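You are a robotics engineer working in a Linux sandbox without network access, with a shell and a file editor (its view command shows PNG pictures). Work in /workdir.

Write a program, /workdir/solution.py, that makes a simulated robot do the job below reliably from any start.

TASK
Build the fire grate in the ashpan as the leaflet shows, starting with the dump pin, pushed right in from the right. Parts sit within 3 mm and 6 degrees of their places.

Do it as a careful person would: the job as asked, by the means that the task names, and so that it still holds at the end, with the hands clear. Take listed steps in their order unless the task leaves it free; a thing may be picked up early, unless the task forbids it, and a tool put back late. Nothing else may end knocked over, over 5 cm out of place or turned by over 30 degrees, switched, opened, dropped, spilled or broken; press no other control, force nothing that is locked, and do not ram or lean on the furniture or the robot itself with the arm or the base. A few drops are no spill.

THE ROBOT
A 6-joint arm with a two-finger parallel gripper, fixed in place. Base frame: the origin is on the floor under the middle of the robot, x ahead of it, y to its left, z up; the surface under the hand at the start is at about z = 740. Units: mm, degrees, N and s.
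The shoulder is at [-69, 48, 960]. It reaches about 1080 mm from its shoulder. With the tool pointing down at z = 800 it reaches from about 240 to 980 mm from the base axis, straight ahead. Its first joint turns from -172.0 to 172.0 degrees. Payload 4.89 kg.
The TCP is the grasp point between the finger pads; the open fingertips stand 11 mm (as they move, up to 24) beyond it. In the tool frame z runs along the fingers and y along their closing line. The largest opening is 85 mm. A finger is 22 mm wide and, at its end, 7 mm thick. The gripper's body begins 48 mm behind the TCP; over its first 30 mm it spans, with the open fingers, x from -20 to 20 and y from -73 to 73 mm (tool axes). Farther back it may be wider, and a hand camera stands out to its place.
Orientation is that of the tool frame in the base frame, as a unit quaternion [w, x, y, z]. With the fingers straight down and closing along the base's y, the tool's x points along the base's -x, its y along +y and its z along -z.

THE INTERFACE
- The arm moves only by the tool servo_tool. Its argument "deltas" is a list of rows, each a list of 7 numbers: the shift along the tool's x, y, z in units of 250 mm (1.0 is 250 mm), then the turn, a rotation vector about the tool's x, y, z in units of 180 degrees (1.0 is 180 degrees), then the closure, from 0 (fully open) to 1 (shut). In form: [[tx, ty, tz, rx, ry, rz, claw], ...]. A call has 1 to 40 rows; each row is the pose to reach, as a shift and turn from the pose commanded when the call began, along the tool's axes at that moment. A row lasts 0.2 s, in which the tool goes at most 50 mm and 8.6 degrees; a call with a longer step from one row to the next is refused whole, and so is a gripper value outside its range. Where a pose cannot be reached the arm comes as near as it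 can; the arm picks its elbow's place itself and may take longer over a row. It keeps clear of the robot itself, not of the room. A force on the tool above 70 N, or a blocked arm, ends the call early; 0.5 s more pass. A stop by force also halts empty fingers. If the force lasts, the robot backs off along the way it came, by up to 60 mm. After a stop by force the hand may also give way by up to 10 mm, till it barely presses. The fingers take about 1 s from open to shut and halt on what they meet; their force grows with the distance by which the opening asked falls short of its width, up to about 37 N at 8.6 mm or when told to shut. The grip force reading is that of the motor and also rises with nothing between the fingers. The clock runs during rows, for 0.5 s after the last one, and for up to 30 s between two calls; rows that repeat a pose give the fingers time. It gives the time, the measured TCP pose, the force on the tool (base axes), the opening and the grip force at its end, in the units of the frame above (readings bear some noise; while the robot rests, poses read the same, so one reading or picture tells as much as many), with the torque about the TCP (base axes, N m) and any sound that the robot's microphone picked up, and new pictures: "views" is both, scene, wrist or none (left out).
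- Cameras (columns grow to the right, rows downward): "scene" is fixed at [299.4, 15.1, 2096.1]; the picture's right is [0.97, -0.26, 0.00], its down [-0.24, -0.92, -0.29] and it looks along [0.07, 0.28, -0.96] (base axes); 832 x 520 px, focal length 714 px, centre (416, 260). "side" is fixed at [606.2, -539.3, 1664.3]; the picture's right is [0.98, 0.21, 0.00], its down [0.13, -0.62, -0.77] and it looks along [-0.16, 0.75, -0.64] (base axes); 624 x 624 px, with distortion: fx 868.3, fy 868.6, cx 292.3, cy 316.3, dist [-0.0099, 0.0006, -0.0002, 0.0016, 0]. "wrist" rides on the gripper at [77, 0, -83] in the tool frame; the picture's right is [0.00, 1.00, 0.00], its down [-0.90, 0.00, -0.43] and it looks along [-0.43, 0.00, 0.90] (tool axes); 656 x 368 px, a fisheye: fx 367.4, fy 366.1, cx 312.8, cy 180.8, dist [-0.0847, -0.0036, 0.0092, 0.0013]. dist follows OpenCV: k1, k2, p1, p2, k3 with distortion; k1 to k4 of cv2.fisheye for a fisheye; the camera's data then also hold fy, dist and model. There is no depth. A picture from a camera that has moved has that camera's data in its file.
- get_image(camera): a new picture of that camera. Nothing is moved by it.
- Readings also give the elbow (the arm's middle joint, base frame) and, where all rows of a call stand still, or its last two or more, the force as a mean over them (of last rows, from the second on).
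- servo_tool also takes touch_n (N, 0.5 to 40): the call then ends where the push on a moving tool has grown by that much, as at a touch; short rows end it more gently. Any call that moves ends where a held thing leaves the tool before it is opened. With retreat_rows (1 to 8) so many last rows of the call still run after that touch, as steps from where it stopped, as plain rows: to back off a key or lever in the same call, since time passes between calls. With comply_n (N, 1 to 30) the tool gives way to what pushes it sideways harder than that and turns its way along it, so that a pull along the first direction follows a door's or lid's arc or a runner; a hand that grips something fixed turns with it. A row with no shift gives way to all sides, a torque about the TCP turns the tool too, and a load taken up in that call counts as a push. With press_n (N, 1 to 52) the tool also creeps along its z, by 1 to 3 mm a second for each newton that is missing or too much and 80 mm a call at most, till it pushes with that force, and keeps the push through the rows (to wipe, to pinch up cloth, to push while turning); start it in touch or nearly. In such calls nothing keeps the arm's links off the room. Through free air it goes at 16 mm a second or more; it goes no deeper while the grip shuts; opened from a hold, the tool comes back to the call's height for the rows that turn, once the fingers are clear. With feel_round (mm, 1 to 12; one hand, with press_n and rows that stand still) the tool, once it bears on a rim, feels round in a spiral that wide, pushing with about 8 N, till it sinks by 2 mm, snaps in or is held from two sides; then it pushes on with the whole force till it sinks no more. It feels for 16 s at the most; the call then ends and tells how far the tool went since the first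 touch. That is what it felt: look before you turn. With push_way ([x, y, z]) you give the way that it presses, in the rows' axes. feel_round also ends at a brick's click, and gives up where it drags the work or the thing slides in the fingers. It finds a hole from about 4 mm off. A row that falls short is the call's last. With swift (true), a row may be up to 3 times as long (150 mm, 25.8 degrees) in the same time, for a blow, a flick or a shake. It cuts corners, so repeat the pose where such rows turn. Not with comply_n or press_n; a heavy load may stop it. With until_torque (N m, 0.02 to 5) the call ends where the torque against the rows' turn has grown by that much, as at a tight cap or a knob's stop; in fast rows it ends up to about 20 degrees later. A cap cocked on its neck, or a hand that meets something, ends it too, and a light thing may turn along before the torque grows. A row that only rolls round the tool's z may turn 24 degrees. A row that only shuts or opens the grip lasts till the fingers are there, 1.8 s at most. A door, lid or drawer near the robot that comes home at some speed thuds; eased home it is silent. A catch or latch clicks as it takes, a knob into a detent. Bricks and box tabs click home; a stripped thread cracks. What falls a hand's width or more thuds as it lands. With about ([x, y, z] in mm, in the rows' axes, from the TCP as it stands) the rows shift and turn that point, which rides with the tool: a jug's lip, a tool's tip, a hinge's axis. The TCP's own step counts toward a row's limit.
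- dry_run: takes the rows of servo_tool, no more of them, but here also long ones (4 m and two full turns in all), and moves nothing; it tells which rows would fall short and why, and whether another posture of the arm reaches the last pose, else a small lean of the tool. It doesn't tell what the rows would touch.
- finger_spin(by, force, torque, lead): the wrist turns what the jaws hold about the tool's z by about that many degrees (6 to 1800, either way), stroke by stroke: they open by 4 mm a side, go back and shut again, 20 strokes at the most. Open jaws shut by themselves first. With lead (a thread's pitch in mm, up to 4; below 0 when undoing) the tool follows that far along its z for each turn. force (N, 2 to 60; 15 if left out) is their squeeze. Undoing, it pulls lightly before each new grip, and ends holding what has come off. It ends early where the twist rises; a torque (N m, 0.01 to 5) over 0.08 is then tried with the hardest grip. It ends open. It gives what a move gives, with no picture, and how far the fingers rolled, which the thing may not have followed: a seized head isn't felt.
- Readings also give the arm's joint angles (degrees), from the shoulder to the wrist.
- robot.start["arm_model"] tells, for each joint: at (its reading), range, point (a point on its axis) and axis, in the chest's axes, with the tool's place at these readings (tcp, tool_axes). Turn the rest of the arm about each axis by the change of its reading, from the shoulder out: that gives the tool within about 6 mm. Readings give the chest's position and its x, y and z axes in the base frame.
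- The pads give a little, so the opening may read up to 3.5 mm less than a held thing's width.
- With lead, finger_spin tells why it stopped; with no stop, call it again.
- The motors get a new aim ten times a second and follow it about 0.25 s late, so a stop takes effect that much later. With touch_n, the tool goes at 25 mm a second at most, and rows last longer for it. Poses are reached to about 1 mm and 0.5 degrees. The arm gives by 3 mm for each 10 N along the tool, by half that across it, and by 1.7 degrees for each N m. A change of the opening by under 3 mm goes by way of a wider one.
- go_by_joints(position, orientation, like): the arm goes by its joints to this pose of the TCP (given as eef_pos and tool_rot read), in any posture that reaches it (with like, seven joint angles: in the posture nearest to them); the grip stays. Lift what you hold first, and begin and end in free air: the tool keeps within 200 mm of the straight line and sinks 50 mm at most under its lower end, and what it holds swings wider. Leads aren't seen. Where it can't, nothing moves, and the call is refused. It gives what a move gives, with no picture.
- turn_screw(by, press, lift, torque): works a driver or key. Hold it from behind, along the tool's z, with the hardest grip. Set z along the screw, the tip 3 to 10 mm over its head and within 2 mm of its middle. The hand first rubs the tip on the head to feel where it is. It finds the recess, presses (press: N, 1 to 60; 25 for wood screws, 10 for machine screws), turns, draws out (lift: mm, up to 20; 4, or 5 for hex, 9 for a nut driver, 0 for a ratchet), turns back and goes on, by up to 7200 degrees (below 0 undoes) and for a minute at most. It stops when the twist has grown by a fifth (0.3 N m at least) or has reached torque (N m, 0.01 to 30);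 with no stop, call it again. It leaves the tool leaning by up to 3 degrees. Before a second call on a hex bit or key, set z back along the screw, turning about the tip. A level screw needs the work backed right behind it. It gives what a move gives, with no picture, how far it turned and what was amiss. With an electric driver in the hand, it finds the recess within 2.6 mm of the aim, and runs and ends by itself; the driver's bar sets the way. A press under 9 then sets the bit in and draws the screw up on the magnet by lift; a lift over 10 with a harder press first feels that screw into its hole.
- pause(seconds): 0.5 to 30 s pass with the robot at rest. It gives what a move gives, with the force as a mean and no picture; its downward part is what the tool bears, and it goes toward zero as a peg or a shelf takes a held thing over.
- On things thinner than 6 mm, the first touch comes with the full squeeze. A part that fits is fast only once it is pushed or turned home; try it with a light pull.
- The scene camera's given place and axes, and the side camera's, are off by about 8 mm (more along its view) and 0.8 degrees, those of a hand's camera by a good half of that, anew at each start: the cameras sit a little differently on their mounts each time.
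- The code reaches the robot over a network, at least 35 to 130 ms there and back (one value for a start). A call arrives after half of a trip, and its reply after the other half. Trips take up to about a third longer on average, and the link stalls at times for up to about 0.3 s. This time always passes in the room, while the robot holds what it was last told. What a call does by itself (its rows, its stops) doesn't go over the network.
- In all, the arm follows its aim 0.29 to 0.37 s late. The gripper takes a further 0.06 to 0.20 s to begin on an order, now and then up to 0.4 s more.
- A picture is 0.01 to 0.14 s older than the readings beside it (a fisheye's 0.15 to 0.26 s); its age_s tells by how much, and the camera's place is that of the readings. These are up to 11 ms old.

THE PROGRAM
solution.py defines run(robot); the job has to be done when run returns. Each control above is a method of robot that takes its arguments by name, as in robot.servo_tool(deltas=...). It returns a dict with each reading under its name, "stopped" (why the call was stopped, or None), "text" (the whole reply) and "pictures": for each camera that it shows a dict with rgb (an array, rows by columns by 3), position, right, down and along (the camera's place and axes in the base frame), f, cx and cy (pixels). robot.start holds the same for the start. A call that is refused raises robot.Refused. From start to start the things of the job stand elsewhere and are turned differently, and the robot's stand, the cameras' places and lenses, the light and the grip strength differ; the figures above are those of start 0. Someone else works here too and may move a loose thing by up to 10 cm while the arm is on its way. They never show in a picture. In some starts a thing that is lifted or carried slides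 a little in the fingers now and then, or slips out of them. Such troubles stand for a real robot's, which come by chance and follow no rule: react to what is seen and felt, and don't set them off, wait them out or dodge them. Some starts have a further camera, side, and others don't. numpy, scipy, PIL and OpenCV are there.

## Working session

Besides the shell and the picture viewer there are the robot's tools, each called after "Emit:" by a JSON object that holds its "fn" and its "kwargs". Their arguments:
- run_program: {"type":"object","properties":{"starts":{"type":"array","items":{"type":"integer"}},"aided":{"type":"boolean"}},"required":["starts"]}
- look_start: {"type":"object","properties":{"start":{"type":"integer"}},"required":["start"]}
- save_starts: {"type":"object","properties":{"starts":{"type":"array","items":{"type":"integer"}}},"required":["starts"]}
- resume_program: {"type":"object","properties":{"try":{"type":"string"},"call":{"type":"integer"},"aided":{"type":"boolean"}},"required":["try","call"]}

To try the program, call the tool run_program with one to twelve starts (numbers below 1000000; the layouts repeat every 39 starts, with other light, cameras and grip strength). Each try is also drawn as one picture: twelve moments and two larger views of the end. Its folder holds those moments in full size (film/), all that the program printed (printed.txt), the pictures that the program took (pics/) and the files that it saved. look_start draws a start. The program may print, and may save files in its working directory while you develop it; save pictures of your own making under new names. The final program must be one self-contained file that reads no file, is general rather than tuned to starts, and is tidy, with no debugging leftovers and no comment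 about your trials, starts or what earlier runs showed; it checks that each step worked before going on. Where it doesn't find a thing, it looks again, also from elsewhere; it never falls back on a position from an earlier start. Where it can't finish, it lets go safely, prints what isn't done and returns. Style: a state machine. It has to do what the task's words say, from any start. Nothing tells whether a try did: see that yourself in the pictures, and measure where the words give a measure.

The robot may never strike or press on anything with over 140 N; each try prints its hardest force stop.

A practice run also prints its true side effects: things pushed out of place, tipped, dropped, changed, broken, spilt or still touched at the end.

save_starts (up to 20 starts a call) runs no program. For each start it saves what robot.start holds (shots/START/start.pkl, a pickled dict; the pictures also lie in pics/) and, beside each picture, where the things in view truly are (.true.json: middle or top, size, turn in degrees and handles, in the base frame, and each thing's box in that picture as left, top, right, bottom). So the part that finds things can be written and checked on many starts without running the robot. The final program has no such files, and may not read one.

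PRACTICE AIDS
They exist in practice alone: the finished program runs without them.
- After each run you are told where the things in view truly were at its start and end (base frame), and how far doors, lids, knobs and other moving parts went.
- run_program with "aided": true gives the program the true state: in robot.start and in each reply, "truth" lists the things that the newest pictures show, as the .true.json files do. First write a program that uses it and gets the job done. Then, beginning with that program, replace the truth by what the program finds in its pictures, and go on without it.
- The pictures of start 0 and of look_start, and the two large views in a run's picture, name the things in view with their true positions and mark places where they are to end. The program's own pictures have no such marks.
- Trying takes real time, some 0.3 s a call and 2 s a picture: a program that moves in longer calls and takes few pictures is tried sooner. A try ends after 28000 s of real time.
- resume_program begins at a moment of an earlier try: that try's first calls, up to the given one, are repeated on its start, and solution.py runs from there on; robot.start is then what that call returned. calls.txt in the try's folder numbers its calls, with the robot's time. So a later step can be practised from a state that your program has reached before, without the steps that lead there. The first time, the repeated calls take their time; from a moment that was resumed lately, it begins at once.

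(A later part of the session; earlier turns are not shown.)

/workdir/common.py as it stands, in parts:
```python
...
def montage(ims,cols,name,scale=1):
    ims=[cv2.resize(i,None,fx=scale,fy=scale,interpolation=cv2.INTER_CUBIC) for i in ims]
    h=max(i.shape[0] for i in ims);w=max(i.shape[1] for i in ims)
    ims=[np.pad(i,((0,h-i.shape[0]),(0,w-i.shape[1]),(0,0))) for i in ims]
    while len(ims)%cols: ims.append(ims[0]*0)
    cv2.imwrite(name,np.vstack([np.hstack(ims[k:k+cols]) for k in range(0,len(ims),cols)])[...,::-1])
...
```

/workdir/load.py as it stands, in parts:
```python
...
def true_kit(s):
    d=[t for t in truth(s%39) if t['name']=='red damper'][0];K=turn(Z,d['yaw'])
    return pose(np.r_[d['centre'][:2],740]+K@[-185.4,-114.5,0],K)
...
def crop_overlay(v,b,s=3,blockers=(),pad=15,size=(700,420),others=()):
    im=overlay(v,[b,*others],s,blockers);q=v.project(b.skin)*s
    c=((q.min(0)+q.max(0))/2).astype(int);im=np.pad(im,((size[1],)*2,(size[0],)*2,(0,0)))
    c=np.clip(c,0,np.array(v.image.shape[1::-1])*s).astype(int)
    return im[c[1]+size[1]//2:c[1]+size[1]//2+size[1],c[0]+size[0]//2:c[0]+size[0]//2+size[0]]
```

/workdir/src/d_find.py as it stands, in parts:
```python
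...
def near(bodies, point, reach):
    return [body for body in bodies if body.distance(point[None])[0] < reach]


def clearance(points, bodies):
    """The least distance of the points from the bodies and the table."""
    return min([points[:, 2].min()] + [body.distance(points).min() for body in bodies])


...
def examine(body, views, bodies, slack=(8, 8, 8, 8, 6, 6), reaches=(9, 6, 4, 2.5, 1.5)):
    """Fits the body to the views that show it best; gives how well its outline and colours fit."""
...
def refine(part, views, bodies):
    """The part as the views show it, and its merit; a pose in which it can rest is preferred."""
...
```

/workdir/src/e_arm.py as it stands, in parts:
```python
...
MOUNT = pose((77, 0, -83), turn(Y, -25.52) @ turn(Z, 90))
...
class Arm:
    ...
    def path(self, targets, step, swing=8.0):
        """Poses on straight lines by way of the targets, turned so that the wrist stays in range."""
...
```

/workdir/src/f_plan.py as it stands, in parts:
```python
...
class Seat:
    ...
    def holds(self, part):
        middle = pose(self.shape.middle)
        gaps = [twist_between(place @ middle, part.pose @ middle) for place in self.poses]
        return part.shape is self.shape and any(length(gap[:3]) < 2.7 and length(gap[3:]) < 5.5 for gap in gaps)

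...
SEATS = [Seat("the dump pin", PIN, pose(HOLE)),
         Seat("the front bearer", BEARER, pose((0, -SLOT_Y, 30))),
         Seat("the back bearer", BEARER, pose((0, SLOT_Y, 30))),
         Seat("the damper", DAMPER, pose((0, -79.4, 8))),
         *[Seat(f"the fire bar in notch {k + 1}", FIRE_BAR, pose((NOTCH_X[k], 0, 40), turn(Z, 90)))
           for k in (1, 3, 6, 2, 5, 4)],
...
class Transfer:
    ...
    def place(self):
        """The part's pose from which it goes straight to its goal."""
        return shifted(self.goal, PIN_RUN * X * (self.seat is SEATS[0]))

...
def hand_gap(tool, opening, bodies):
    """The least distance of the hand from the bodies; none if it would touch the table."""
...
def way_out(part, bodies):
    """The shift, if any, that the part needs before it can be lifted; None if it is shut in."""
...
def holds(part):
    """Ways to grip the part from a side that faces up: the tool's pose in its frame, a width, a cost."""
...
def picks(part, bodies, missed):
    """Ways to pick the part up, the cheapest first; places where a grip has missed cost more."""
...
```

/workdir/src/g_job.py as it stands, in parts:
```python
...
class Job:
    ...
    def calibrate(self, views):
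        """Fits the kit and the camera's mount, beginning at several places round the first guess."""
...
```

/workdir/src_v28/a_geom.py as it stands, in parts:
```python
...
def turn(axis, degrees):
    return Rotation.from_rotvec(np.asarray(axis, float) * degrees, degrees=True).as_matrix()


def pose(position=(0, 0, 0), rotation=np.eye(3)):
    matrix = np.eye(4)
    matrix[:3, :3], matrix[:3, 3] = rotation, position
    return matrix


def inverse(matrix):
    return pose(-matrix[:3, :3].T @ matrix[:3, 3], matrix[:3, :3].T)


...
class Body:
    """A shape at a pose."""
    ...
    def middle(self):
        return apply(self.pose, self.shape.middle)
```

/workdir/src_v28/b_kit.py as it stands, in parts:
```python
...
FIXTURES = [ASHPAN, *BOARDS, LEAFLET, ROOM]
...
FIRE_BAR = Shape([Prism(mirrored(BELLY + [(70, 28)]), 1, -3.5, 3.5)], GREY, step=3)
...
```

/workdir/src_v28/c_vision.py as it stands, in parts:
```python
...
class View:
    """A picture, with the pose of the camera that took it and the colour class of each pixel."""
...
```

Emit:
{"fn": "run_program", "kwargs": {"starts": [210,211,212,213,214,215,216,217,218,219,220,221]}}

```text
start 210: the program ran to its end; ended at 729 s after 470 calls; force stops 0; side effects: none; picture: runs/030_start210/film.png
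truly, at the start (base frame, mm): tall side bar middle [272.0, 598.0, 768.0], turned -45.0 degrees; grey fire bar middle [230.0, 640.0, 764.0], turned -45.0 degrees; grey fire bar middle [251.0, 619.0, 764.0], turned -45.0 degrees; grey fire bar middle [330.0, 326.0, 754.0], turned -41.0 degrees; grey fire bar middle [221.0, 693.0, 754.0], turned -38.0 degrees; grey fire bar middle [437.0, 515.0, 755.0], turned -20.0 degrees; grey fire bar middle [339.0, 393.0, 754.0], turned -51.0 degrees; tall side bar middle [336.0, 534.0, 768.0], turned -45.0 degrees; toothed bearer middle [647.0, 315.0, 759.0], turned -45.0 degrees; toothed bearer middle [679.0, 346.0, 759.0], turned -45.0 degrees; red damper middle [707.0, 374.0, 779.0], turned -45.0 degrees; dump pin middle [546.0, 128.0, 746.0], turned -172.0 degrees; steel fire arch middle [413.0, 670.0, 760.0], turned -77.0 degrees; brass hanger nut middle [682.0, 117.0, 745.0], turned -45.0 degrees; brass hanger nut middle [718.0, 81.0, 745.0], turned -45.0 degrees; brass axlebox cover middle [758.0, 44.0, 756.0], turned -45.0 degrees
truly, at the end (base frame, mm): tall side bar middle [464.0, 455.0, 798.0], turned -45.0 degrees; grey fire bar middle [472.0, 447.0, 794.0], turned -45.0 degrees; grey fire bar middle [490.0, 430.0, 794.0], turned -45.0 degrees; grey fire bar middle [517.0, 403.0, 794.0], turned -45.0 degrees; grey fire bar middle [482.0, 438.0, 794.0], turned -45.0 degrees; grey fire bar middle [500.0, 421.0, 794.0], turned -45.0 degrees; grey fire bar middle [508.0, 411.0, 794.0], turned -45.0 degrees; tall side bar middle [525.0, 393.0, 798.0], turned -45.0 degrees; toothed bearer middle [463.0, 393.0, 783.0], turned -45.0 degrees; toothed bearer middle [526.0, 456.0, 783.0], turned -45.0 degrees; red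 damper middle [435.0, 364.0, 781.0], turned -45.0 degrees; dump pin middle [468.0, 388.0, 767.0], turned -45.0 degrees; steel fire arch middle [530.0, 460.0, 818.0], turned -45.0 degrees; fire grate leaflet middle [692.0, 621.0, 873.0], turned -45.0 degrees; red spring buckle middle [824.0, 223.0, 765.0], turned -39.0 degrees; red clamp block middle [778.0, 177.0, 744.0], turned -52.0 degrees

start 211: the program ran to its end; ended at 876 s after 580 calls; force stops 0; side effects: none; picture: runs/030_start211/film.png
truly, at the start (base frame, mm): tall side bar middle [449.0, 562.0, 768.0], turned -45.0 degrees; grey fire bar middle [409.0, 677.0, 754.0], turned 86.0 degrees; grey fire bar middle [351.0, 515.0, 754.0], turned -140.0 degrees; grey fire bar middle [564.0, 665.0, 754.0], turned 104.0 degrees; grey fire bar middle [491.0, 520.0, 764.0], turned -45.0 degrees; grey fire bar middle [450.0, 365.0, 754.0], turned -46.0 degrees; grey fire bar middle [663.0, 576.0, 754.0], turned -168.0 degrees; tall side bar middle [513.0, 499.0, 768.0], turned -45.0 degrees; toothed bearer middle [824.0, 279.0, 759.0], turned -45.0 degrees; toothed bearer middle [856.0, 311.0, 759.0], turned -45.0 degrees; red damper middle [884.0, 339.0, 779.0], turned -45.0 degrees; dump pin middle [715.0, 261.0, 746.0], turned 20.0 degrees; steel fire arch middle [478.0, 274.0, 760.0], turned 62.0 degrees
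truly, at the end (base frame, mm): tall side bar middle [641.0, 419.0, 798.0], turned -45.0 degrees; grey fire bar middle [685.0, 375.0, 794.0], turned 135.0 degrees; grey fire bar middle [693.0, 366.0, 794.0], turned 135.0 degrees; grey fire bar middle [677.0, 385.0, 794.0], turned -45.0 degrees; grey fire bar middle [651.0, 411.0, 794.0], turned -45.0 degrees; grey fire bar middle [667.0, 393.0, 794.0], turned -45.0 degrees; grey fire bar middle [659.0, 402.0, 794.0], turned 135.0 degrees; tall side bar middle [703.0, 358.0, 798.0], turned -45.0 degrees; toothed bearer middle [640.0, 357.0, 783.0], turned -45.0 degrees; toothed bearer middle [704.0, 420.0, 783.0], turned -45.0 degrees; red damper middle [612.0, 329.0, 781.0], turned -45.0 degrees; dump pin middle [645.0, 352.0, 767.0], turned -45.0 degrees; steel fire arch middle [707.0, 425.0, 818.0], turned 135.0 degrees; fire grate leaflet middle [869.0, 586.0, 873.0], turned -45.0 degrees; red spring buckle middle [1001.0, 187.0, 765.0], turned -39.0 degrees; brass axlebox cover middle [935.0, 9.0, 756.0], turned -45.0 degrees
GRASP: the part is caught, or has slipped out

start 212: the program ran to its end; ended at 689 s after 471 calls; force stops 0; side effects: none; picture: runs/030_start212/film.png
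truly, at the start (base frame, mm): tall side bar middle [343.0, 527.0, 768.0], turned -45.0 degrees; grey fire bar middle [285.0, 435.0, 754.0], turned 45.0 degrees; grey fire bar middle [210.0, 612.0, 754.0], turned 32.0 degrees; grey fire bar middle [342.0, 664.0, 754.0], turned -50.0 degrees; grey fire bar middle [399.0, 305.0, 754.0], turned -144.0 degrees; grey fire bar middle [497.0, 414.0, 754.0], turned 133.0 degrees; grey fire bar middle [492.0, 195.0, 754.0], turned -2.0 degrees; tall side bar middle [407.0, 463.0, 768.0], turned -45.0 degrees; toothed bearer middle [718.0, 244.0, 759.0], turned -45.0 degrees; toothed bearer middle [750.0, 276.0, 759.0], turned -45.0 degrees; red damper middle [777.0, 304.0, 779.0], turned -45.0 degrees; dump pin middle [736.0, 104.0, 746.0], turned 63.0 degrees; steel fire arch middle [445.0, 619.0, 760.0], turned -71.0 degrees
truly, at the end (base frame, mm): tall side bar middle [535.0, 384.0, 798.0], turned -45.0 degrees; grey fire bar middle [579.0, 340.0, 794.0], turned -45.0 degrees; grey fire bar middle [587.0, 332.0, 794.0], turned -45.0 degrees; grey fire bar middle [552.0, 367.0, 794.0], turned -45.0 degrees; grey fire bar middle [542.0, 375.0, 794.0], turned 135.0 degrees; grey fire bar middle [569.0, 349.0, 794.0], turned 135.0 degrees; grey fire bar middle [561.0, 358.0, 794.0], turned -45.0 degrees; tall side bar middle [597.0, 323.0, 798.0], turned -45.0 degrees; toothed bearer middle [534.0, 322.0, 783.0], turned -45.0 degrees; toothed bearer middle [597.0, 386.0, 783.0], turned -45.0 degrees; red damper middle [506.0, 293.0, 781.0], turned -45.0 degrees; dump pin middle [539.0, 317.0, 767.0], turned -45.0 degrees; steel fire arch middle [601.0, 389.0, 818.0], turned -45.0 degrees; fire grate leaflet middle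 [741.0, 562.0, 873.0], turned -43.0 degrees; red spring buckle middle [894.0, 152.0, 765.0], turned -39.0 degrees; red clamp block middle [849.0, 106.0, 744.0], turned -52.0 degrees

start 213: the program ran to its end; ended at 739 s after 444 calls; force stops 0; side effects: none; picture: runs/030_start213/film.png
truly, at the start (base frame, mm): tall side bar middle [308.0, 633.0, 768.0], turned -45.0 degrees; grey fire bar middle [265.0, 675.0, 764.0], turned -45.0 degrees; grey fire bar middle [286.0, 654.0, 764.0], turned -45.0 degrees; grey fire bar middle [211.0, 585.0, 754.0], turned 36.0 degrees; grey fire bar middle [276.0, 721.0, 754.0], turned -48.0 degrees; grey fire bar middle [375.0, 362.0, 754.0], turned -126.0 degrees; grey fire bar middle [320.0, 454.0, 754.0], turned -58.0 degrees; tall side bar middle [371.0, 569.0, 768.0], turned -45.0 degrees; toothed bearer middle [682.0, 350.0, 759.0], turned -45.0 degrees; toothed bearer middle [714.0, 382.0, 759.0], turned -45.0 degrees; red damper middle [742.0, 410.0, 779.0], turned -45.0 degrees; dump pin middle [613.0, 202.0, 746.0], turned 171.0 degrees; steel fire arch middle [454.0, 648.0, 760.0], turned -45.0 degrees; brass hanger nut middle [718.0, 152.0, 745.0], turned -45.0 degrees; brass hanger nut middle [753.0, 117.0, 745.0], turned -45.0 degrees; brass axlebox cover middle [794.0, 80.0, 756.0], turned -45.0 degrees
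truly, at the end (base frame, mm): tall side bar middle [499.0, 491.0, 798.0], turned -45.0 degrees; grey fire bar middle [509.0, 481.0, 794.0], turned -45.0 degrees; grey fire bar middle [525.0, 463.0, 794.0], turned -45.0 degrees; grey fire bar middle [543.0, 446.0, 794.0], turned -45.0 degrees; grey fire bar middle [535.0, 455.0, 794.0], turned -45.0 degrees; grey fire bar middle [553.0, 438.0, 794.0], turned -45.0 degrees; grey fire bar middle [517.0, 472.0, 794.0], turned -45.0 degrees; tall side bar middle [561.0, 429.0, 798.0], turned -45.0 degrees; toothed bearer middle [499.0, 428.0, 783.0], turned -45.0 degrees; toothed bearer middle [563.0, 491.0, 783.0], turned -45.0 degrees; red damper middle [470.0, 399.0, 781.0], turned -45.0 degrees; dump pin middle [503.0, 423.0, 767.0], turned -45.0 degrees; steel fire arch middle [566.0, 495.0, 818.0], turned -45.0 degrees; fire grate leaflet middle [675.0, 685.0, 873.0], turned -43.0 degrees; red spring buckle middle [859.0, 258.0, 765.0], turned -39.0 degrees; red clamp block middle [813.0, 212.0, 744.0], turned -52.0 degrees

start 214: the program ran to its end; ended at 991 s after 658 calls; force stops 0; side effects: none; picture: runs/030_start214/film.png
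truly, at the start (base frame, mm): tall side bar middle [308.0, 562.0, 768.0], turned -45.0 degrees; grey fire bar middle [214.0, 638.0, 754.0], turned -121.0 degrees; grey fire bar middle [286.0, 583.0, 764.0], turned -45.0 degrees; grey fire bar middle [528.0, 549.0, 754.0], turned -139.0 degrees; grey fire bar middle [461.0, 571.0, 754.0], turned -141.0 degrees; grey fire bar middle [421.0, 320.0, 743.0], turned -117.0 degrees; grey fire bar middle [414.0, 456.0, 764.0], turned -45.0 degrees; tall side bar middle [371.0, 499.0, 768.0], turned -45.0 degrees; toothed bearer middle [682.0, 279.0, 759.0], turned -45.0 degrees; toothed bearer middle [714.0, 311.0, 759.0], turned -45.0 degrees; red damper middle [742.0, 339.0, 779.0], turned -45.0 degrees; dump pin middle [731.0, 181.0, 746.0], turned -118.0 degrees; steel fire arch middle [495.0, 744.0, 760.0], turned -152.0 degrees; fire grate leaflet middle [708.0, 572.0, 873.0], turned -41.0 degrees
truly, at the end (base frame, mm): tall side bar middle [500.0, 420.0, 798.0], turned -45.0 degrees; grey fire bar middle [552.0, 367.0, 794.0], turned 135.0 degrees; grey fire bar middle [508.0, 410.0, 794.0], turned -45.0 degrees; grey fire bar middle [518.0, 402.0, 794.0], turned 135.0 degrees; grey fire bar middle [543.0, 376.0, 794.0], turned 135.0 degrees; grey fire bar middle [536.0, 385.0, 794.0], turned -45.0 degrees; grey fire bar middle [527.0, 394.0, 794.0], turned -45.0 degrees; tall side bar middle [561.0, 358.0, 798.0], turned -45.0 degrees; toothed bearer middle [499.0, 357.0, 783.0], turned -45.0 degrees; toothed bearer middle [562.0, 421.0, 783.0], turned -45.0 degrees; red damper middle [471.0, 329.0, 781.0], turned -45.0 degrees; dump pin middle [503.0, 352.0, 767.0], turned -45.0 degrees; steel fire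 arch middle [566.0, 425.0, 818.0], turned 135.0 degrees; fire grate leaflet middle [708.0, 572.0, 873.0], turned -41.0 degrees; red spring buckle middle [859.0, 187.0, 765.0], turned -39.0 degrees; red clamp block middle [813.0, 141.0, 744.0], turned -52.0 degrees
CARRY: the part has slipped out

start 215: the program ran to its end; ended at 683 s after 409 calls; force stops 0; side effects: none; picture: runs/030_start215/film.png
truly, at the start (base frame, mm): tall side bar middle [565.0, 180.0, 768.0], turned -90.0 degrees; grey fire bar middle [631.0, 275.0, 754.0], turned 94.0 degrees; grey fire bar middle [754.0, 180.0, 754.0], turned 106.0 degrees; grey fire bar middle [434.0, 46.0, 754.0], turned 164.0 degrees; grey fire bar middle [405.0, -93.0, 754.0], turned -95.0 degrees; grey fire bar middle [689.0, 18.0, 754.0], turned 73.0 degrees; grey fire bar middle [728.0, -90.0, 754.0], turned -178.0 degrees; tall side bar middle [565.0, 90.0, 768.0], turned -90.0 degrees; toothed bearer middle [630.0, -285.0, 759.0], turned -90.0 degrees; toothed bearer middle [675.0, -285.0, 759.0], turned -90.0 degrees; red damper middle [715.0, -285.0, 779.0], turned -90.0 degrees; dump pin middle [456.0, -371.0, 746.0], turned 163.0 degrees; steel fire arch middle [697.0, 356.0, 760.0], turned -150.0 degrees; fire grate leaflet middle [884.0, -83.0, 873.0], turned -90.0 degrees
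truly, at the end (base frame, mm): tall side bar middle [599.0, -56.0, 798.0], turned -90.0 degrees; grey fire bar middle [600.0, -106.0, 794.0], turned 90.0 degrees; grey fire bar middle [601.0, -118.0, 794.0], turned 90.0 degrees; grey fire bar middle [601.0, -68.0, 794.0], turned 90.0 degrees; grey fire bar middle [600.0, -81.0, 794.0], turned -90.0 degrees; grey fire bar middle [600.0, -131.0, 794.0], turned 90.0 degrees; grey fire bar middle [600.0, -93.0, 794.0], turned 90.0 degrees; tall side bar middle [600.0, -143.0, 798.0], turned -90.0 degrees; toothed bearer middle [555.0, -100.0, 783.0], turned -90.0 degrees; toothed bearer middle [645.0, -100.0, 783.0], turned -90.0 degrees; red damper middle [515.0, -99.0, 781.0], turned -90.0 degrees; dump pin middle [555.0, -106.0, 767.0], turned -90.0 degrees; steel fire arch middle [650.0, -100.0, 818.0], turned -90.0 degrees; fire grate leaflet middle [884.0, -83.0, 873.0], turned -90.0 degrees; red spring buckle middle [690.0, -475.0, 765.0], turned -84.0 degrees; red clamp block middle [625.0, -475.0, 744.0], turned -97.0 degrees

start 216: the program ran to its end; ended at 836 s after 526 calls; force stops 0; side effects: none; picture: runs/030_start216/film.png
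truly, at the start (base frame, mm): tall side bar middle [565.0, 180.0, 768.0], turned -90.0 degrees; grey fire bar middle [449.0, 141.0, 754.0], turned 156.0 degrees; grey fire bar middle [576.0, 321.0, 754.0], turned 39.0 degrees; grey fire bar middle [721.0, -61.0, 754.0], turned -166.0 degrees; grey fire bar middle [449.0, -44.0, 755.0], turned -98.0 degrees; grey fire bar middle [503.0, -12.0, 754.0], turned 84.0 degrees; grey fire bar middle [479.0, -151.0, 743.0], turned -6.0 degrees; tall side bar middle [565.0, 90.0, 768.0], turned -90.0 degrees; toothed bearer middle [630.0, -285.0, 759.0], turned -90.0 degrees; toothed bearer middle [675.0, -285.0, 759.0], turned -90.0 degrees; red damper middle [715.0, -285.0, 779.0], turned -90.0 degrees; dump pin middle [573.0, -319.0, 746.0], turned 81.0 degrees; steel fire arch middle [795.0, 183.0, 760.0], turned 175.0 degrees; fire grate leaflet middle [873.0, -87.0, 873.0], turned -87.0 degrees
truly, at the end (base frame, mm): tall side bar middle [600.0, -56.0, 798.0], turned -90.0 degrees; grey fire bar middle [600.0, -82.0, 794.0], turned 90.0 degrees; grey fire bar middle [600.0, -132.0, 794.0], turned -90.0 degrees; grey fire bar middle [600.0, -119.0, 794.0], turned 89.0 degrees; grey fire bar middle [601.0, -69.0, 794.0], turned -90.0 degrees; grey fire bar middle [600.0, -93.0, 794.0], turned 90.0 degrees; grey fire bar middle [599.0, -107.0, 794.0], turned -90.0 degrees; tall side bar middle [599.0, -144.0, 798.0], turned -90.0 degrees; toothed bearer middle [555.0, -100.0, 783.0], turned -90.0 degrees; toothed bearer middle [645.0, -100.0, 783.0], turned -90.0 degrees; red damper middle [515.0, -99.0, 781.0], turned -90.0 degrees; dump pin middle [555.0, -106.0, 767.0], turned -90.0 degrees; steel fire arch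 middle [651.0, -100.0, 818.0], turned 90.0 degrees; fire grate leaflet middle [873.0, -87.0, 873.0], turned -87.0 degrees; red spring buckle middle [690.0, -475.0, 765.0], turned -84.0 degrees; red clamp block middle [625.0, -475.0, 744.0], turned -97.0 degrees

start 217: the program ran to its end; ended at 919 s after 617 calls; force stops 0; side effects: none; picture: runs/030_start217/film.png
truly, at the start (base frame, mm): tall side bar middle [665.0, 180.0, 768.0], turned -90.0 degrees; grey fire bar middle [571.0, 228.0, 754.0], turned 178.0 degrees; grey fire bar middle [704.0, 319.0, 754.0], turned 135.0 degrees; grey fire bar middle [665.0, 150.0, 764.0], turned -90.0 degrees; grey fire bar middle [516.0, -11.0, 754.0], turned 12.0 degrees; grey fire bar middle [560.0, -111.0, 754.0], turned 5.0 degrees; grey fire bar middle [784.0, -89.0, 762.0], turned 0.0 degrees; tall side bar middle [665.0, 90.0, 768.0], turned -90.0 degrees; toothed bearer middle [730.0, -285.0, 759.0], turned -90.0 degrees; toothed bearer middle [775.0, -285.0, 759.0], turned -90.0 degrees; red damper middle [814.0, -285.0, 779.0], turned -90.0 degrees; dump pin middle [841.0, -385.0, 746.0], turned 170.0 degrees; steel fire arch middle [819.0, 187.0, 760.0], turned 81.0 degrees
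truly, at the end (base frame, mm): tall side bar middle [700.0, -56.0, 798.0], turned -90.0 degrees; grey fire bar middle [700.0, -130.0, 794.0], turned 90.0 degrees; grey fire bar middle [700.0, -81.0, 794.0], turned 90.0 degrees; grey fire bar middle [700.0, -69.0, 794.0], turned -90.0 degrees; grey fire bar middle [700.0, -93.0, 794.0], turned 90.0 degrees; grey fire bar middle [700.0, -118.0, 794.0], turned 90.0 degrees; grey fire bar middle [700.0, -106.0, 794.0], turned 90.0 degrees; tall side bar middle [699.0, -143.0, 798.0], turned -90.0 degrees; toothed bearer middle [655.0, -99.0, 783.0], turned -90.0 degrees; toothed bearer middle [745.0, -100.0, 783.0], turned -90.0 degrees; red damper middle [615.0, -99.0, 781.0], turned -90.0 degrees; dump pin middle [655.0, -107.0, 767.0], turned -90.0 degrees; steel fire arch middle [750.0, -100.0, 818.0], turned 90.0 degrees; fire grate leaflet middle [965.0, -104.0, 873.0], turned -91.0 degrees; brass hanger nut middle [615.0, -450.0, 745.0], turned -90.0 degrees; red clamp block middle [725.0, -475.0, 744.0], turned -97.0 degrees

start 218: the program ran to its end; ended at 1826 s after 1211 calls; force stops 0; side effects: none; picture: runs/030_start218/film.png
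truly, at the start (base frame, mm): tall side bar middle [449.0, 633.0, 768.0], turned -45.0 degrees; grey fire bar middle [349.0, 711.0, 754.0], turned 144.0 degrees; grey fire bar middle [322.0, 629.0, 754.0], turned 132.0 degrees; grey fire bar middle [470.0, 612.0, 764.0], turned -45.0 degrees; grey fire bar middle [560.0, 392.0, 754.0], turned -167.0 degrees; grey fire bar middle [508.0, 750.0, 754.0], turned -106.0 degrees; grey fire bar middle [623.0, 230.0, 754.0], turned 172.0 degrees; tall side bar middle [513.0, 569.0, 768.0], turned -45.0 degrees; toothed bearer middle [824.0, 350.0, 759.0], turned -45.0 degrees; toothed bearer middle [856.0, 382.0, 759.0], turned -45.0 degrees; red damper middle [884.0, 410.0, 779.0], turned -45.0 degrees; dump pin middle [777.0, 343.0, 746.0], turned 129.0 degrees; steel fire arch middle [783.0, 519.0, 760.0], turned 141.0 degrees
truly, at the end (base frame, mm): tall side bar middle [702.0, 429.0, 798.0], turned -45.0 degrees; grey fire bar middle [694.0, 437.0, 794.0], turned 135.0 degrees; grey fire bar middle [676.0, 455.0, 794.0], turned -45.0 degrees; grey fire bar middle [685.0, 446.0, 794.0], turned -45.0 degrees; grey fire bar middle [658.0, 472.0, 794.0], turned 135.0 degrees; grey fire bar middle [668.0, 465.0, 794.0], turned 135.0 degrees; grey fire bar middle [650.0, 482.0, 794.0], turned 135.0 degrees; tall side bar middle [640.0, 490.0, 798.0], turned -45.0 degrees; toothed bearer middle [640.0, 428.0, 783.0], turned -45.0 degrees; toothed bearer middle [704.0, 492.0, 783.0], turned -45.0 degrees; red damper middle [612.0, 399.0, 781.0], turned -45.0 degrees; dump pin middle [645.0, 423.0, 767.0], turned -45.0 degrees; steel fire arch middle [707.0, 495.0, 818.0], turned 135.0 degrees; fire grate leaflet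 middle [903.0, 600.0, 873.0], turned -45.0 degrees; brass hanger nut middle [859.0, 152.0, 745.0], turned -45.0 degrees; red clamp block middle [955.0, 212.0, 744.0], turned -52.0 degrees
GRASP: the part is caught, or has slipped out
CARRY: the part has slipped out
CARRY: the part has slipped out
GRASP: the fingers met something
GRASP: the part is caught, or has slipped out
GRASP: the part is caught, or has slipped out
GRASP: the part is caught, or has slipped out
GRASP: the part is caught, or has slipped out
CARRY: the part has slipped out

start 219: the program ran to its end; ended at 832 s after 505 calls; force stops 0; side effects: none; picture: runs/030_start219/film.png
truly, at the start (base frame, mm): tall side bar middle [378.0, 633.0, 768.0], turned -45.0 degrees; grey fire bar middle [247.0, 682.0, 754.0], turned 99.0 degrees; grey fire bar middle [357.0, 654.0, 764.0], turned -45.0 degrees; grey fire bar middle [400.0, 612.0, 764.0], turned -45.0 degrees; grey fire bar middle [497.0, 392.0, 754.0], turned -133.0 degrees; grey fire bar middle [514.0, 279.0, 754.0], turned -176.0 degrees; grey fire bar middle [573.0, 564.0, 754.0], turned 146.0 degrees; tall side bar middle [442.0, 569.0, 768.0], turned -45.0 degrees; toothed bearer middle [753.0, 350.0, 759.0], turned -45.0 degrees; toothed bearer middle [785.0, 382.0, 759.0], turned -45.0 degrees; red damper middle [813.0, 410.0, 779.0], turned -45.0 degrees; dump pin middle [698.0, 194.0, 746.0], turned -30.0 degrees; steel fire arch middle [463.0, 809.0, 760.0], turned -73.0 degrees
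truly, at the end (base frame, mm): tall side bar middle [570.0, 491.0, 798.0], turned -45.0 degrees; grey fire bar middle [587.0, 472.0, 794.0], turned 135.0 degrees; grey fire bar middle [579.0, 481.0, 794.0], turned -45.0 degrees; grey fire bar middle [596.0, 464.0, 794.0], turned -45.0 degrees; grey fire bar middle [605.0, 454.0, 794.0], turned 135.0 degrees; grey fire bar middle [623.0, 437.0, 794.0], turned 135.0 degrees; grey fire bar middle [615.0, 447.0, 794.0], turned 135.0 degrees; tall side bar middle [632.0, 428.0, 798.0], turned -45.0 degrees; toothed bearer middle [569.0, 428.0, 783.0], turned -45.0 degrees; toothed bearer middle [633.0, 491.0, 783.0], turned -45.0 degrees; red damper middle [540.0, 399.0, 781.0], turned -45.0 degrees; dump pin middle [574.0, 423.0, 767.0], turned -45.0 degrees; steel fire arch middle [637.0, 495.0, 818.0], turned -45.0 degrees; fire grate leaflet middle [786.0, 643.0, 873.0], turned -43.0 degrees; red spring buckle middle [930.0, 258.0, 765.0], turned -39.0 degrees; red clamp block middle [884.0, 212.0, 744.0], turned -52.0 degrees
CARRY: the part has slipped out

start 220: the program ran to its end; ended at 972 s after 642 calls; force stops 0; side effects: none; picture: runs/030_start220/film.png
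truly, at the start (base frame, mm): tall side bar middle [308.0, 562.0, 768.0], turned -45.0 degrees; grey fire bar middle [265.0, 605.0, 764.0], turned -45.0 degrees; grey fire bar middle [220.0, 524.0, 758.0], turned 129.0 degrees; grey fire bar middle [180.0, 649.0, 754.0], turned 91.0 degrees; grey fire bar middle [329.0, 696.0, 754.0], turned -131.0 degrees; grey fire bar middle [526.0, 511.0, 754.0], turned 128.0 degrees; grey fire bar middle [453.0, 209.0, 754.0], turned -41.0 degrees; tall side bar middle [371.0, 499.0, 768.0], turned -45.0 degrees; toothed bearer middle [682.0, 279.0, 759.0], turned -45.0 degrees; toothed bearer middle [714.0, 311.0, 759.0], turned -45.0 degrees; red damper middle [742.0, 339.0, 779.0], turned -45.0 degrees; dump pin middle [651.0, 167.0, 746.0], turned 33.0 degrees; steel fire arch middle [464.0, 626.0, 760.0], turned -45.0 degrees
truly, at the end (base frame, mm): tall side bar middle [499.0, 419.0, 798.0], turned -45.0 degrees; grey fire bar middle [507.0, 410.0, 794.0], turned -45.0 degrees; grey fire bar middle [516.0, 401.0, 794.0], turned 135.0 degrees; grey fire bar middle [552.0, 366.0, 794.0], turned 135.0 degrees; grey fire bar middle [526.0, 393.0, 794.0], turned 135.0 degrees; grey fire bar middle [544.0, 375.0, 794.0], turned 135.0 degrees; grey fire bar middle [535.0, 384.0, 794.0], turned -45.0 degrees; tall side bar middle [561.0, 358.0, 798.0], turned -45.0 degrees; toothed bearer middle [498.0, 357.0, 783.0], turned -45.0 degrees; toothed bearer middle [562.0, 420.0, 783.0], turned -45.0 degrees; red damper middle [470.0, 328.0, 781.0], turned -45.0 degrees; dump pin middle [503.0, 353.0, 767.0], turned -45.0 degrees; steel fire arch middle [566.0, 424.0, 818.0], turned -45.0 degrees; fire grate leaflet middle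 [669.0, 651.0, 873.0], turned -46.0 degrees; red spring buckle middle [859.0, 187.0, 765.0], turned -39.0 degrees; red clamp block middle [813.0, 141.0, 744.0], turned -52.0 degrees
CARRY: the part has slipped out
GRASP: the part is caught, or has slipped out

start 221: the program ran to its end; ended at 2718 s after 1464 calls; force stops 0; side effects: none; picture: runs/030_start221/film.png
truly, at the start (base frame, mm): tall side bar middle [414.0, 668.0, 768.0], turned -45.0 degrees; grey fire bar middle [519.0, 506.0, 754.0], turned -25.0 degrees; grey fire bar middle [392.0, 689.0, 764.0], turned -45.0 degrees; grey fire bar middle [435.0, 647.0, 764.0], turned -45.0 degrees; grey fire bar middle [353.0, 803.0, 754.0], turned 178.0 degrees; grey fire bar middle [499.0, 583.0, 764.0], turned -45.0 degrees; grey fire bar middle [507.0, 374.0, 754.0], turned -33.0 degrees; tall side bar middle [477.0, 605.0, 768.0], turned -45.0 degrees; toothed bearer middle [788.0, 385.0, 759.0], turned -45.0 degrees; toothed bearer middle [820.0, 417.0, 759.0], turned -45.0 degrees; red damper middle [848.0, 445.0, 779.0], turned -45.0 degrees; dump pin middle [670.0, 383.0, 750.0], turned 175.0 degrees; steel fire arch middle [543.0, 745.0, 760.0], turned -72.0 degrees; brass hanger nut middle [824.0, 187.0, 745.0], turned -45.0 degrees; brass hanger nut middle [859.0, 152.0, 745.0], turned -45.0 degrees; steel centre nut middle [880.0, 209.0, 746.0], turned -45.0 degrees
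truly, at the end (base frame, mm): tall side bar middle [414.0, 668.0, 768.0], turned -45.0 degrees; grey fire bar middle [519.0, 506.0, 754.0], turned -25.0 degrees; grey fire bar middle [614.0, 516.0, 794.0], turned -45.0 degrees; grey fire bar middle [632.0, 500.0, 794.0], turned -45.0 degrees; grey fire bar middle [647.0, 484.0, 799.0], turned 135.0 degrees; grey fire bar middle [658.0, 472.0, 794.0], turned -45.0 degrees; grey fire bar middle [623.0, 508.0, 794.0], turned -45.0 degrees; tall side bar middle [477.0, 605.0, 768.0], turned -45.0 degrees; toothed bearer middle [605.0, 463.0, 783.0], turned -45.0 degrees; toothed bearer middle [668.0, 527.0, 783.0], turned -45.0 degrees; red damper middle [576.0, 434.0, 781.0], turned -45.0 degrees; dump pin middle [609.0, 458.0, 767.0], turned -45.0 degrees; steel fire arch middle [543.0, 745.0, 760.0], turned -72.0 degrees; fire grate leaflet middle [842.0, 679.0, 873.0], turned -45.0 degrees; brass hanger nut middle [824.0, 187.0, 745.0], turned -45.0 degrees; steel centre nut middle [880.0, 209.0, 746.0], turned -45.0 degrees
INSERT: the part has slipped out
LOCATE: the part cannot be gripped
LOCATE: the part cannot be gripped
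LOCATE: the part cannot be gripped
LOCATE: the part cannot be gripped
LOCATE: the part cannot be gripped
LOCATE: the part cannot be gripped
LOCATE: the part cannot be gripped
LOCATE: the part cannot be gripped
LOCATE: the part cannot be gripped
LOCATE: the part cannot be gripped
LOCATE: the part cannot be gripped
LOCATE: the part cannot be gripped
LOCATE: the part cannot be gripped
LOCATE: the part cannot be gripped
LOCATE: the part cannot be gripped
LOCATE: the part cannot be gripped
LOCATE: the part cannot be gripped
LOCATE: the part cannot be gripped
LOCATE: the part cannot be gripped
LOCATE: the part cannot be gripped
LOCATE: the part cannot be gripped
LOCATE: the part cannot be gripped
LOCATE: the part cannot be gripped
Not done: the fire bar in notch 6 is not in its place.
Not done: the fire bar in notch 5 is not in its place.
Not done: the left side bar is not in its place.
Not done: the right side bar is not in its place.
Not done: the fire arch is not in its place.
```

```bash
cd /workdir && cat > rq.py <<'E'
"""views of a tidy (untraced) try"""
from rp import *
def desc(b): return '%s%s'%(b.middle.round(1),Rotation.from_matrix(b.pose[:3,:3]).as_euler('xyz',degrees=True).round().astype(int))
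def pd(p): return '%s%s'%(p[:3,3].round(1),Rotation.from_matrix(p[:3,:3]).as_euler('xyz',degrees=True).round().astype(int))
class Plain:
    def __init__(s,name):
        s.dir=sorted(glob.glob(f'/workdir/runs/*{name}'))[-1];s.start=int(name.split('start')[1]);s.kit=true_kit(s.start);s.mount=MOUNT
        s.files=sorted(glob.glob(s.dir+'/pics/*_wrist.png'),key=lambda f:int(os.path.basename(f).split('_')[0]))[1:]
        s.calls=[l.split() for l in open(s.dir+'/calls.txt')]
        g=[int(c[0]) for c in s.calls if c[3]=='get_image'];s.at=g[len(g)-len(s.files):];s.tint=None
        s.tint=s.view(0).table_tint
    def view(s,k):
        f=s.files[k];c=json.load(open(f[:-3]+'json'));c=c.get('camera',c) if isinstance(c.get('camera'),dict) else c
        v=View(dict(c,rgb=np.array(Image.open(f).convert('RGB'))),s.tint,85.0);v.tool=v.pose@inverse(MOUNT);v.place(inverse(s.kit)@v.tool,s.mount);v.call=s.at[k];return v
    def cal(s):
        s.kit,s.mount,m=calibrate([s.view(k) for k in range(13)],s.kit,MOUNT,(12,7,4,2.5,1.5,1.5));return s
    def views(s,a,b): return [s.view(k) for k,c in enumerate(s.at) if a<=c<=b]
    def surveys(s):
        out=[];k=0
        while k<len(s.at)-12:
            if s.at[k+12]-s.at[k]<=44: out.append((s.at[k],s.at[k+12]));k+=13
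            else: k+=1
        return out
E
cat > t_221.py <<'E'
from rq import *
P=Plain('030_start221').cal();print(P.surveys()[:4],len(P.files),P.at[:3])
a,b=P.surveys()[1]
seated={s:Body(s.shape,s.pose) for s in SEATS[:8]}
others=FIXTURES+list(seated.values())
vs=P.views(a,b);vc=P.views(b+1,b+7)
part=Body(FIRE_BAR,pose((15.3,0,45),turn(Z,90)))
part,m=refine(part,vc,others);print(desc(part),m,len(vc))
print('way_out',way_out(part,others),'clear',clearance(part.skin,near(others,part.middle,200)),'picks',[(pd(t.grip),t.cost) for t in picks(part,others,[])][:5])
pickle.dump((P.kit,P.mount,part.pose),open('p221.pkl','wb'))
ims=[crop_overlay(v,part,3,size=(700,560)) for v in vc+[vs[0],vs[8]]]
montage(ims[:4],2,'/workdir/m.png',0.9)
E
python3 t_221.py
```

```text
[(4, 40), (318, 354), (358, 398), (401, 442)] 394 [4, 7, 10]
[12.9  1.1 63. ][-6  0 90] 0.6167176148098986 2
way_out [0. 0. 0.] clear -1.0105248255423163 picks [('[ 0.  0. 46.][180   0   0]', np.float64(30.56997724168717)), ('[ 0.  0. 46.][180   0 180]', np.float64(30.56997724168717)), ('[-9.  0. 46.][180   0   0]', np.float64(33.719432589168385)), ('[ 9.  0. 46.][180   0 180]', np.float64(33.72052189420567)), ('[ 0.  0. 36.][180   0   0]', np.float64(35.25649674281432))]
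```

View /workdir/m.png

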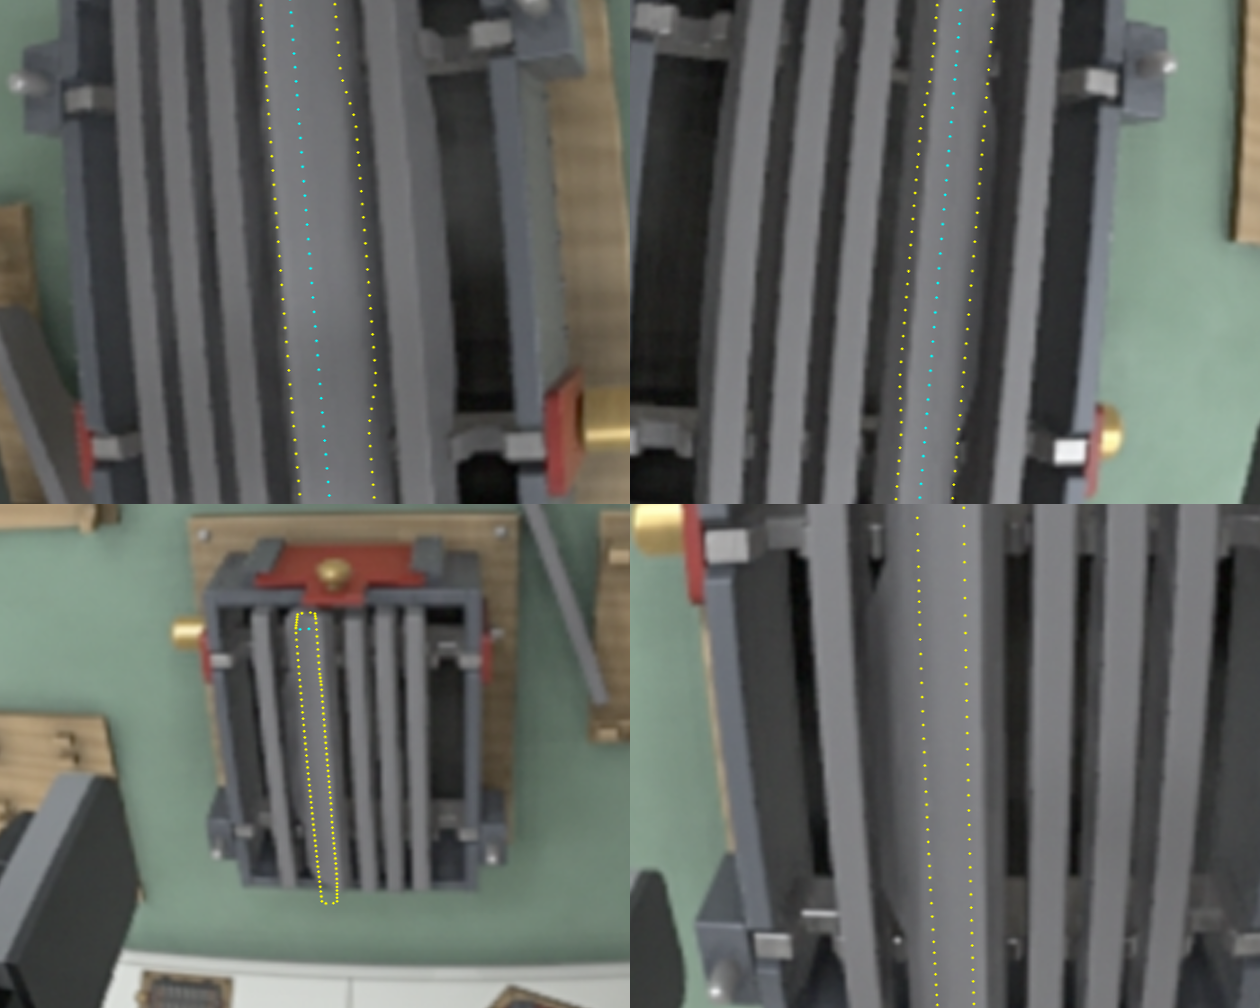

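```bash
cd /workdir && cat >> t_221.py <<'E'
for roll in (-20,-30,-40,-50):
    g=Body(FIRE_BAR,pose((15.3,0,59),turn(Z,90)@turn(X,roll))@pose(-FIRE_BAR.middle))
    m=examine(g,vs+vc,others);print(roll,desc(g),'%.2f'%m)
    if roll==-40: part=g
print('way_out',way_out(part,others),'clear',clearance(part.skin,near(others,part.middle,200)),'picks',[(pd(t.grip),t.cost) for t in picks(part,others,[])][:5])
for grip,w,c in sorted(holds(part),key=lambda h:h[2])[:60:3]:
    print(pd(grip),w,c,[round(hand_gap(part.pose@grip,w+sp,others),1) for sp in (14,8,4)])
pickle.dump((P.kit,P.mount,part.pose),open('p221.pkl','wb'))
E
python3 t_221.py | tail -26 | cut -c1-200
```

```text
way_out [0. 0. 0.] clear -1.0105248255423163 picks [('[ 0.  0. 46.][180   0   0]', np.float64(30.56997724168717)), ('[ 0.  0. 46.][180   0 180]', np.float64(30.56997724168717)), ('[-9.  0. 46.][180   
-20 [15.1 -2.3 59. ][-27   0  90] 0.53
-30 [15.4 -2.4 59.3][-29   0  90] 0.51
-40 [15.2 -2.1 58.6][-52  -1  89] 0.52
-50 [14.7 -0.3 59.3][-54   0  90] 0.61
way_out [0. 0. 0.] clear -1.1403468720619472 picks []
[ 0.  0. 36.][180   0   0] 7.0 6.836335221434204 [np.float64(-5.3), np.float64(-3.8), np.float64(-3.7)]
[ 9.  0. 36.][180   0 180] 7.0 9.986335221434205 [np.float64(-5.2), np.float64(-3.7), np.float64(-3.7)]
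[-18.   0.  36.][180   0   0] 7.0 13.136335221434205 [np.float64(-5.6), np.float64(-4.1), np.float64(-3.6)]
[18.  0. 36.][180   0   0] 7.0 15.136335221434205 [np.float64(-5.0), np.float64(-3.5), np.float64(-3.6)]
[-27.   0.  36.][180   0 180] 7.0 18.286335221434204 [np.float64(-5.8), np.float64(-4.3), np.float64(-3.7)]
[36.  0. 36.][180   0 180] 7.0 19.436335221434206 [np.float64(-7.4), np.float64(-7.5), np.float64(-7.4)]
[-2.9  0.  38. ][180 -14   0] 7.0 20.558616924626897 [np.float64(-6.0), np.float64(-4.1), np.float64(-4.0)]
[ 2.9  0.  38. ][180 -14 180] 7.0 20.558616924626897 [np.float64(-6.1), np.float64(-3.9), np.float64(-3.9)]
[-36.   0.  36.][180   0 180] 7.0 21.436335221434206 [np.float64(-5.9), np.float64(-4.4), np.float64(-3.7)]
[45.  0. 36.][180   0 180] 7.0 22.586335221434204 [np.float64(-11.4), np.float64(-11.7), np.float64(-11.6)]
[-11.9   0.   38. ][180 -14   0] 7.0 23.708616924626895 [np.float64(-6.0), np.float64(-4.1), np.float64(-4.0)]
[11.9  0.  38. ][180 -14 180] 7.0 23.708616924626895 [np.float64(-6.1), np.float64(-3.9), np.float64(-3.9)]
[  0. -23.  14.][-90   0   0] 28.0 24.0 [np.float64(-2.7), np.float64(-3.3), np.float64(-3.5)]
[45.  0. 36.][180   0   0] 7.0 24.586335221434204 [np.float64(-11.4), np.float64(-11.7), np.float64(-11.6)]
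[-11.9   0.   38. ][180  14 180] 7.0 25.708616924626895 [np.float64(-6.0), np.float64(-4.1), np.float64(-4.0)]
[11.9  0.  38. ][180  14   0] 7.0 25.708616924626895 [np.float64(-6.1), np.float64(-3.9), np.float64(-3.9)]
[-9.  0. 43.][180   0 180] 7.0 25.986335221434203 [np.float64(-3.6), np.float64(-3.7), np.float64(-3.6)]
[ 18.  -21.2  14. ][ 90   0 180] 28.0 26.7 [np.float64(-2.7), np.float64(-3.6), np.float64(-3.5)]
[-18.   0.  43.][180   0   0] 7.0 27.136335221434205 [np.float64(-3.7), np.float64(-3.7), np.float64(-3.6)]
[  9. -23.  14.][ 90   0 180] 28.0 27.15 [np.float64(-2.7), np.float64(-3.2), np.float64(-3.5)]
```

```bash
cd /workdir && cat > t_218.py <<'E'
from rq import *
P=Plain('030_start218');sv=P.surveys();print(sv)
ims=[]
for a,b in sv[1:]:
    vs=[v for v in P.views(a-30,a-1)][-2:]
    for v in vs[-1:]:
        im=(255*(np.clip(v.image,0,255)/255.)**.75).astype(np.uint8)[:,80:570].copy();cv2.putText(im,'%d %s'%(v.call,v.pose[:3,3].round()),(5,22),0,.6,(255,255,0),2);ims.append(im)
montage(ims[:12],4,'/workdir/m.png',0.8)
E
python3 t_218.py
```

```text
[(4, 40), (127, 163), (268, 304), (412, 448), (495, 531), (549, 585), (684, 720), (739, 775), (841, 877), (900, 936), (956, 992), (1011, 1047)]
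```

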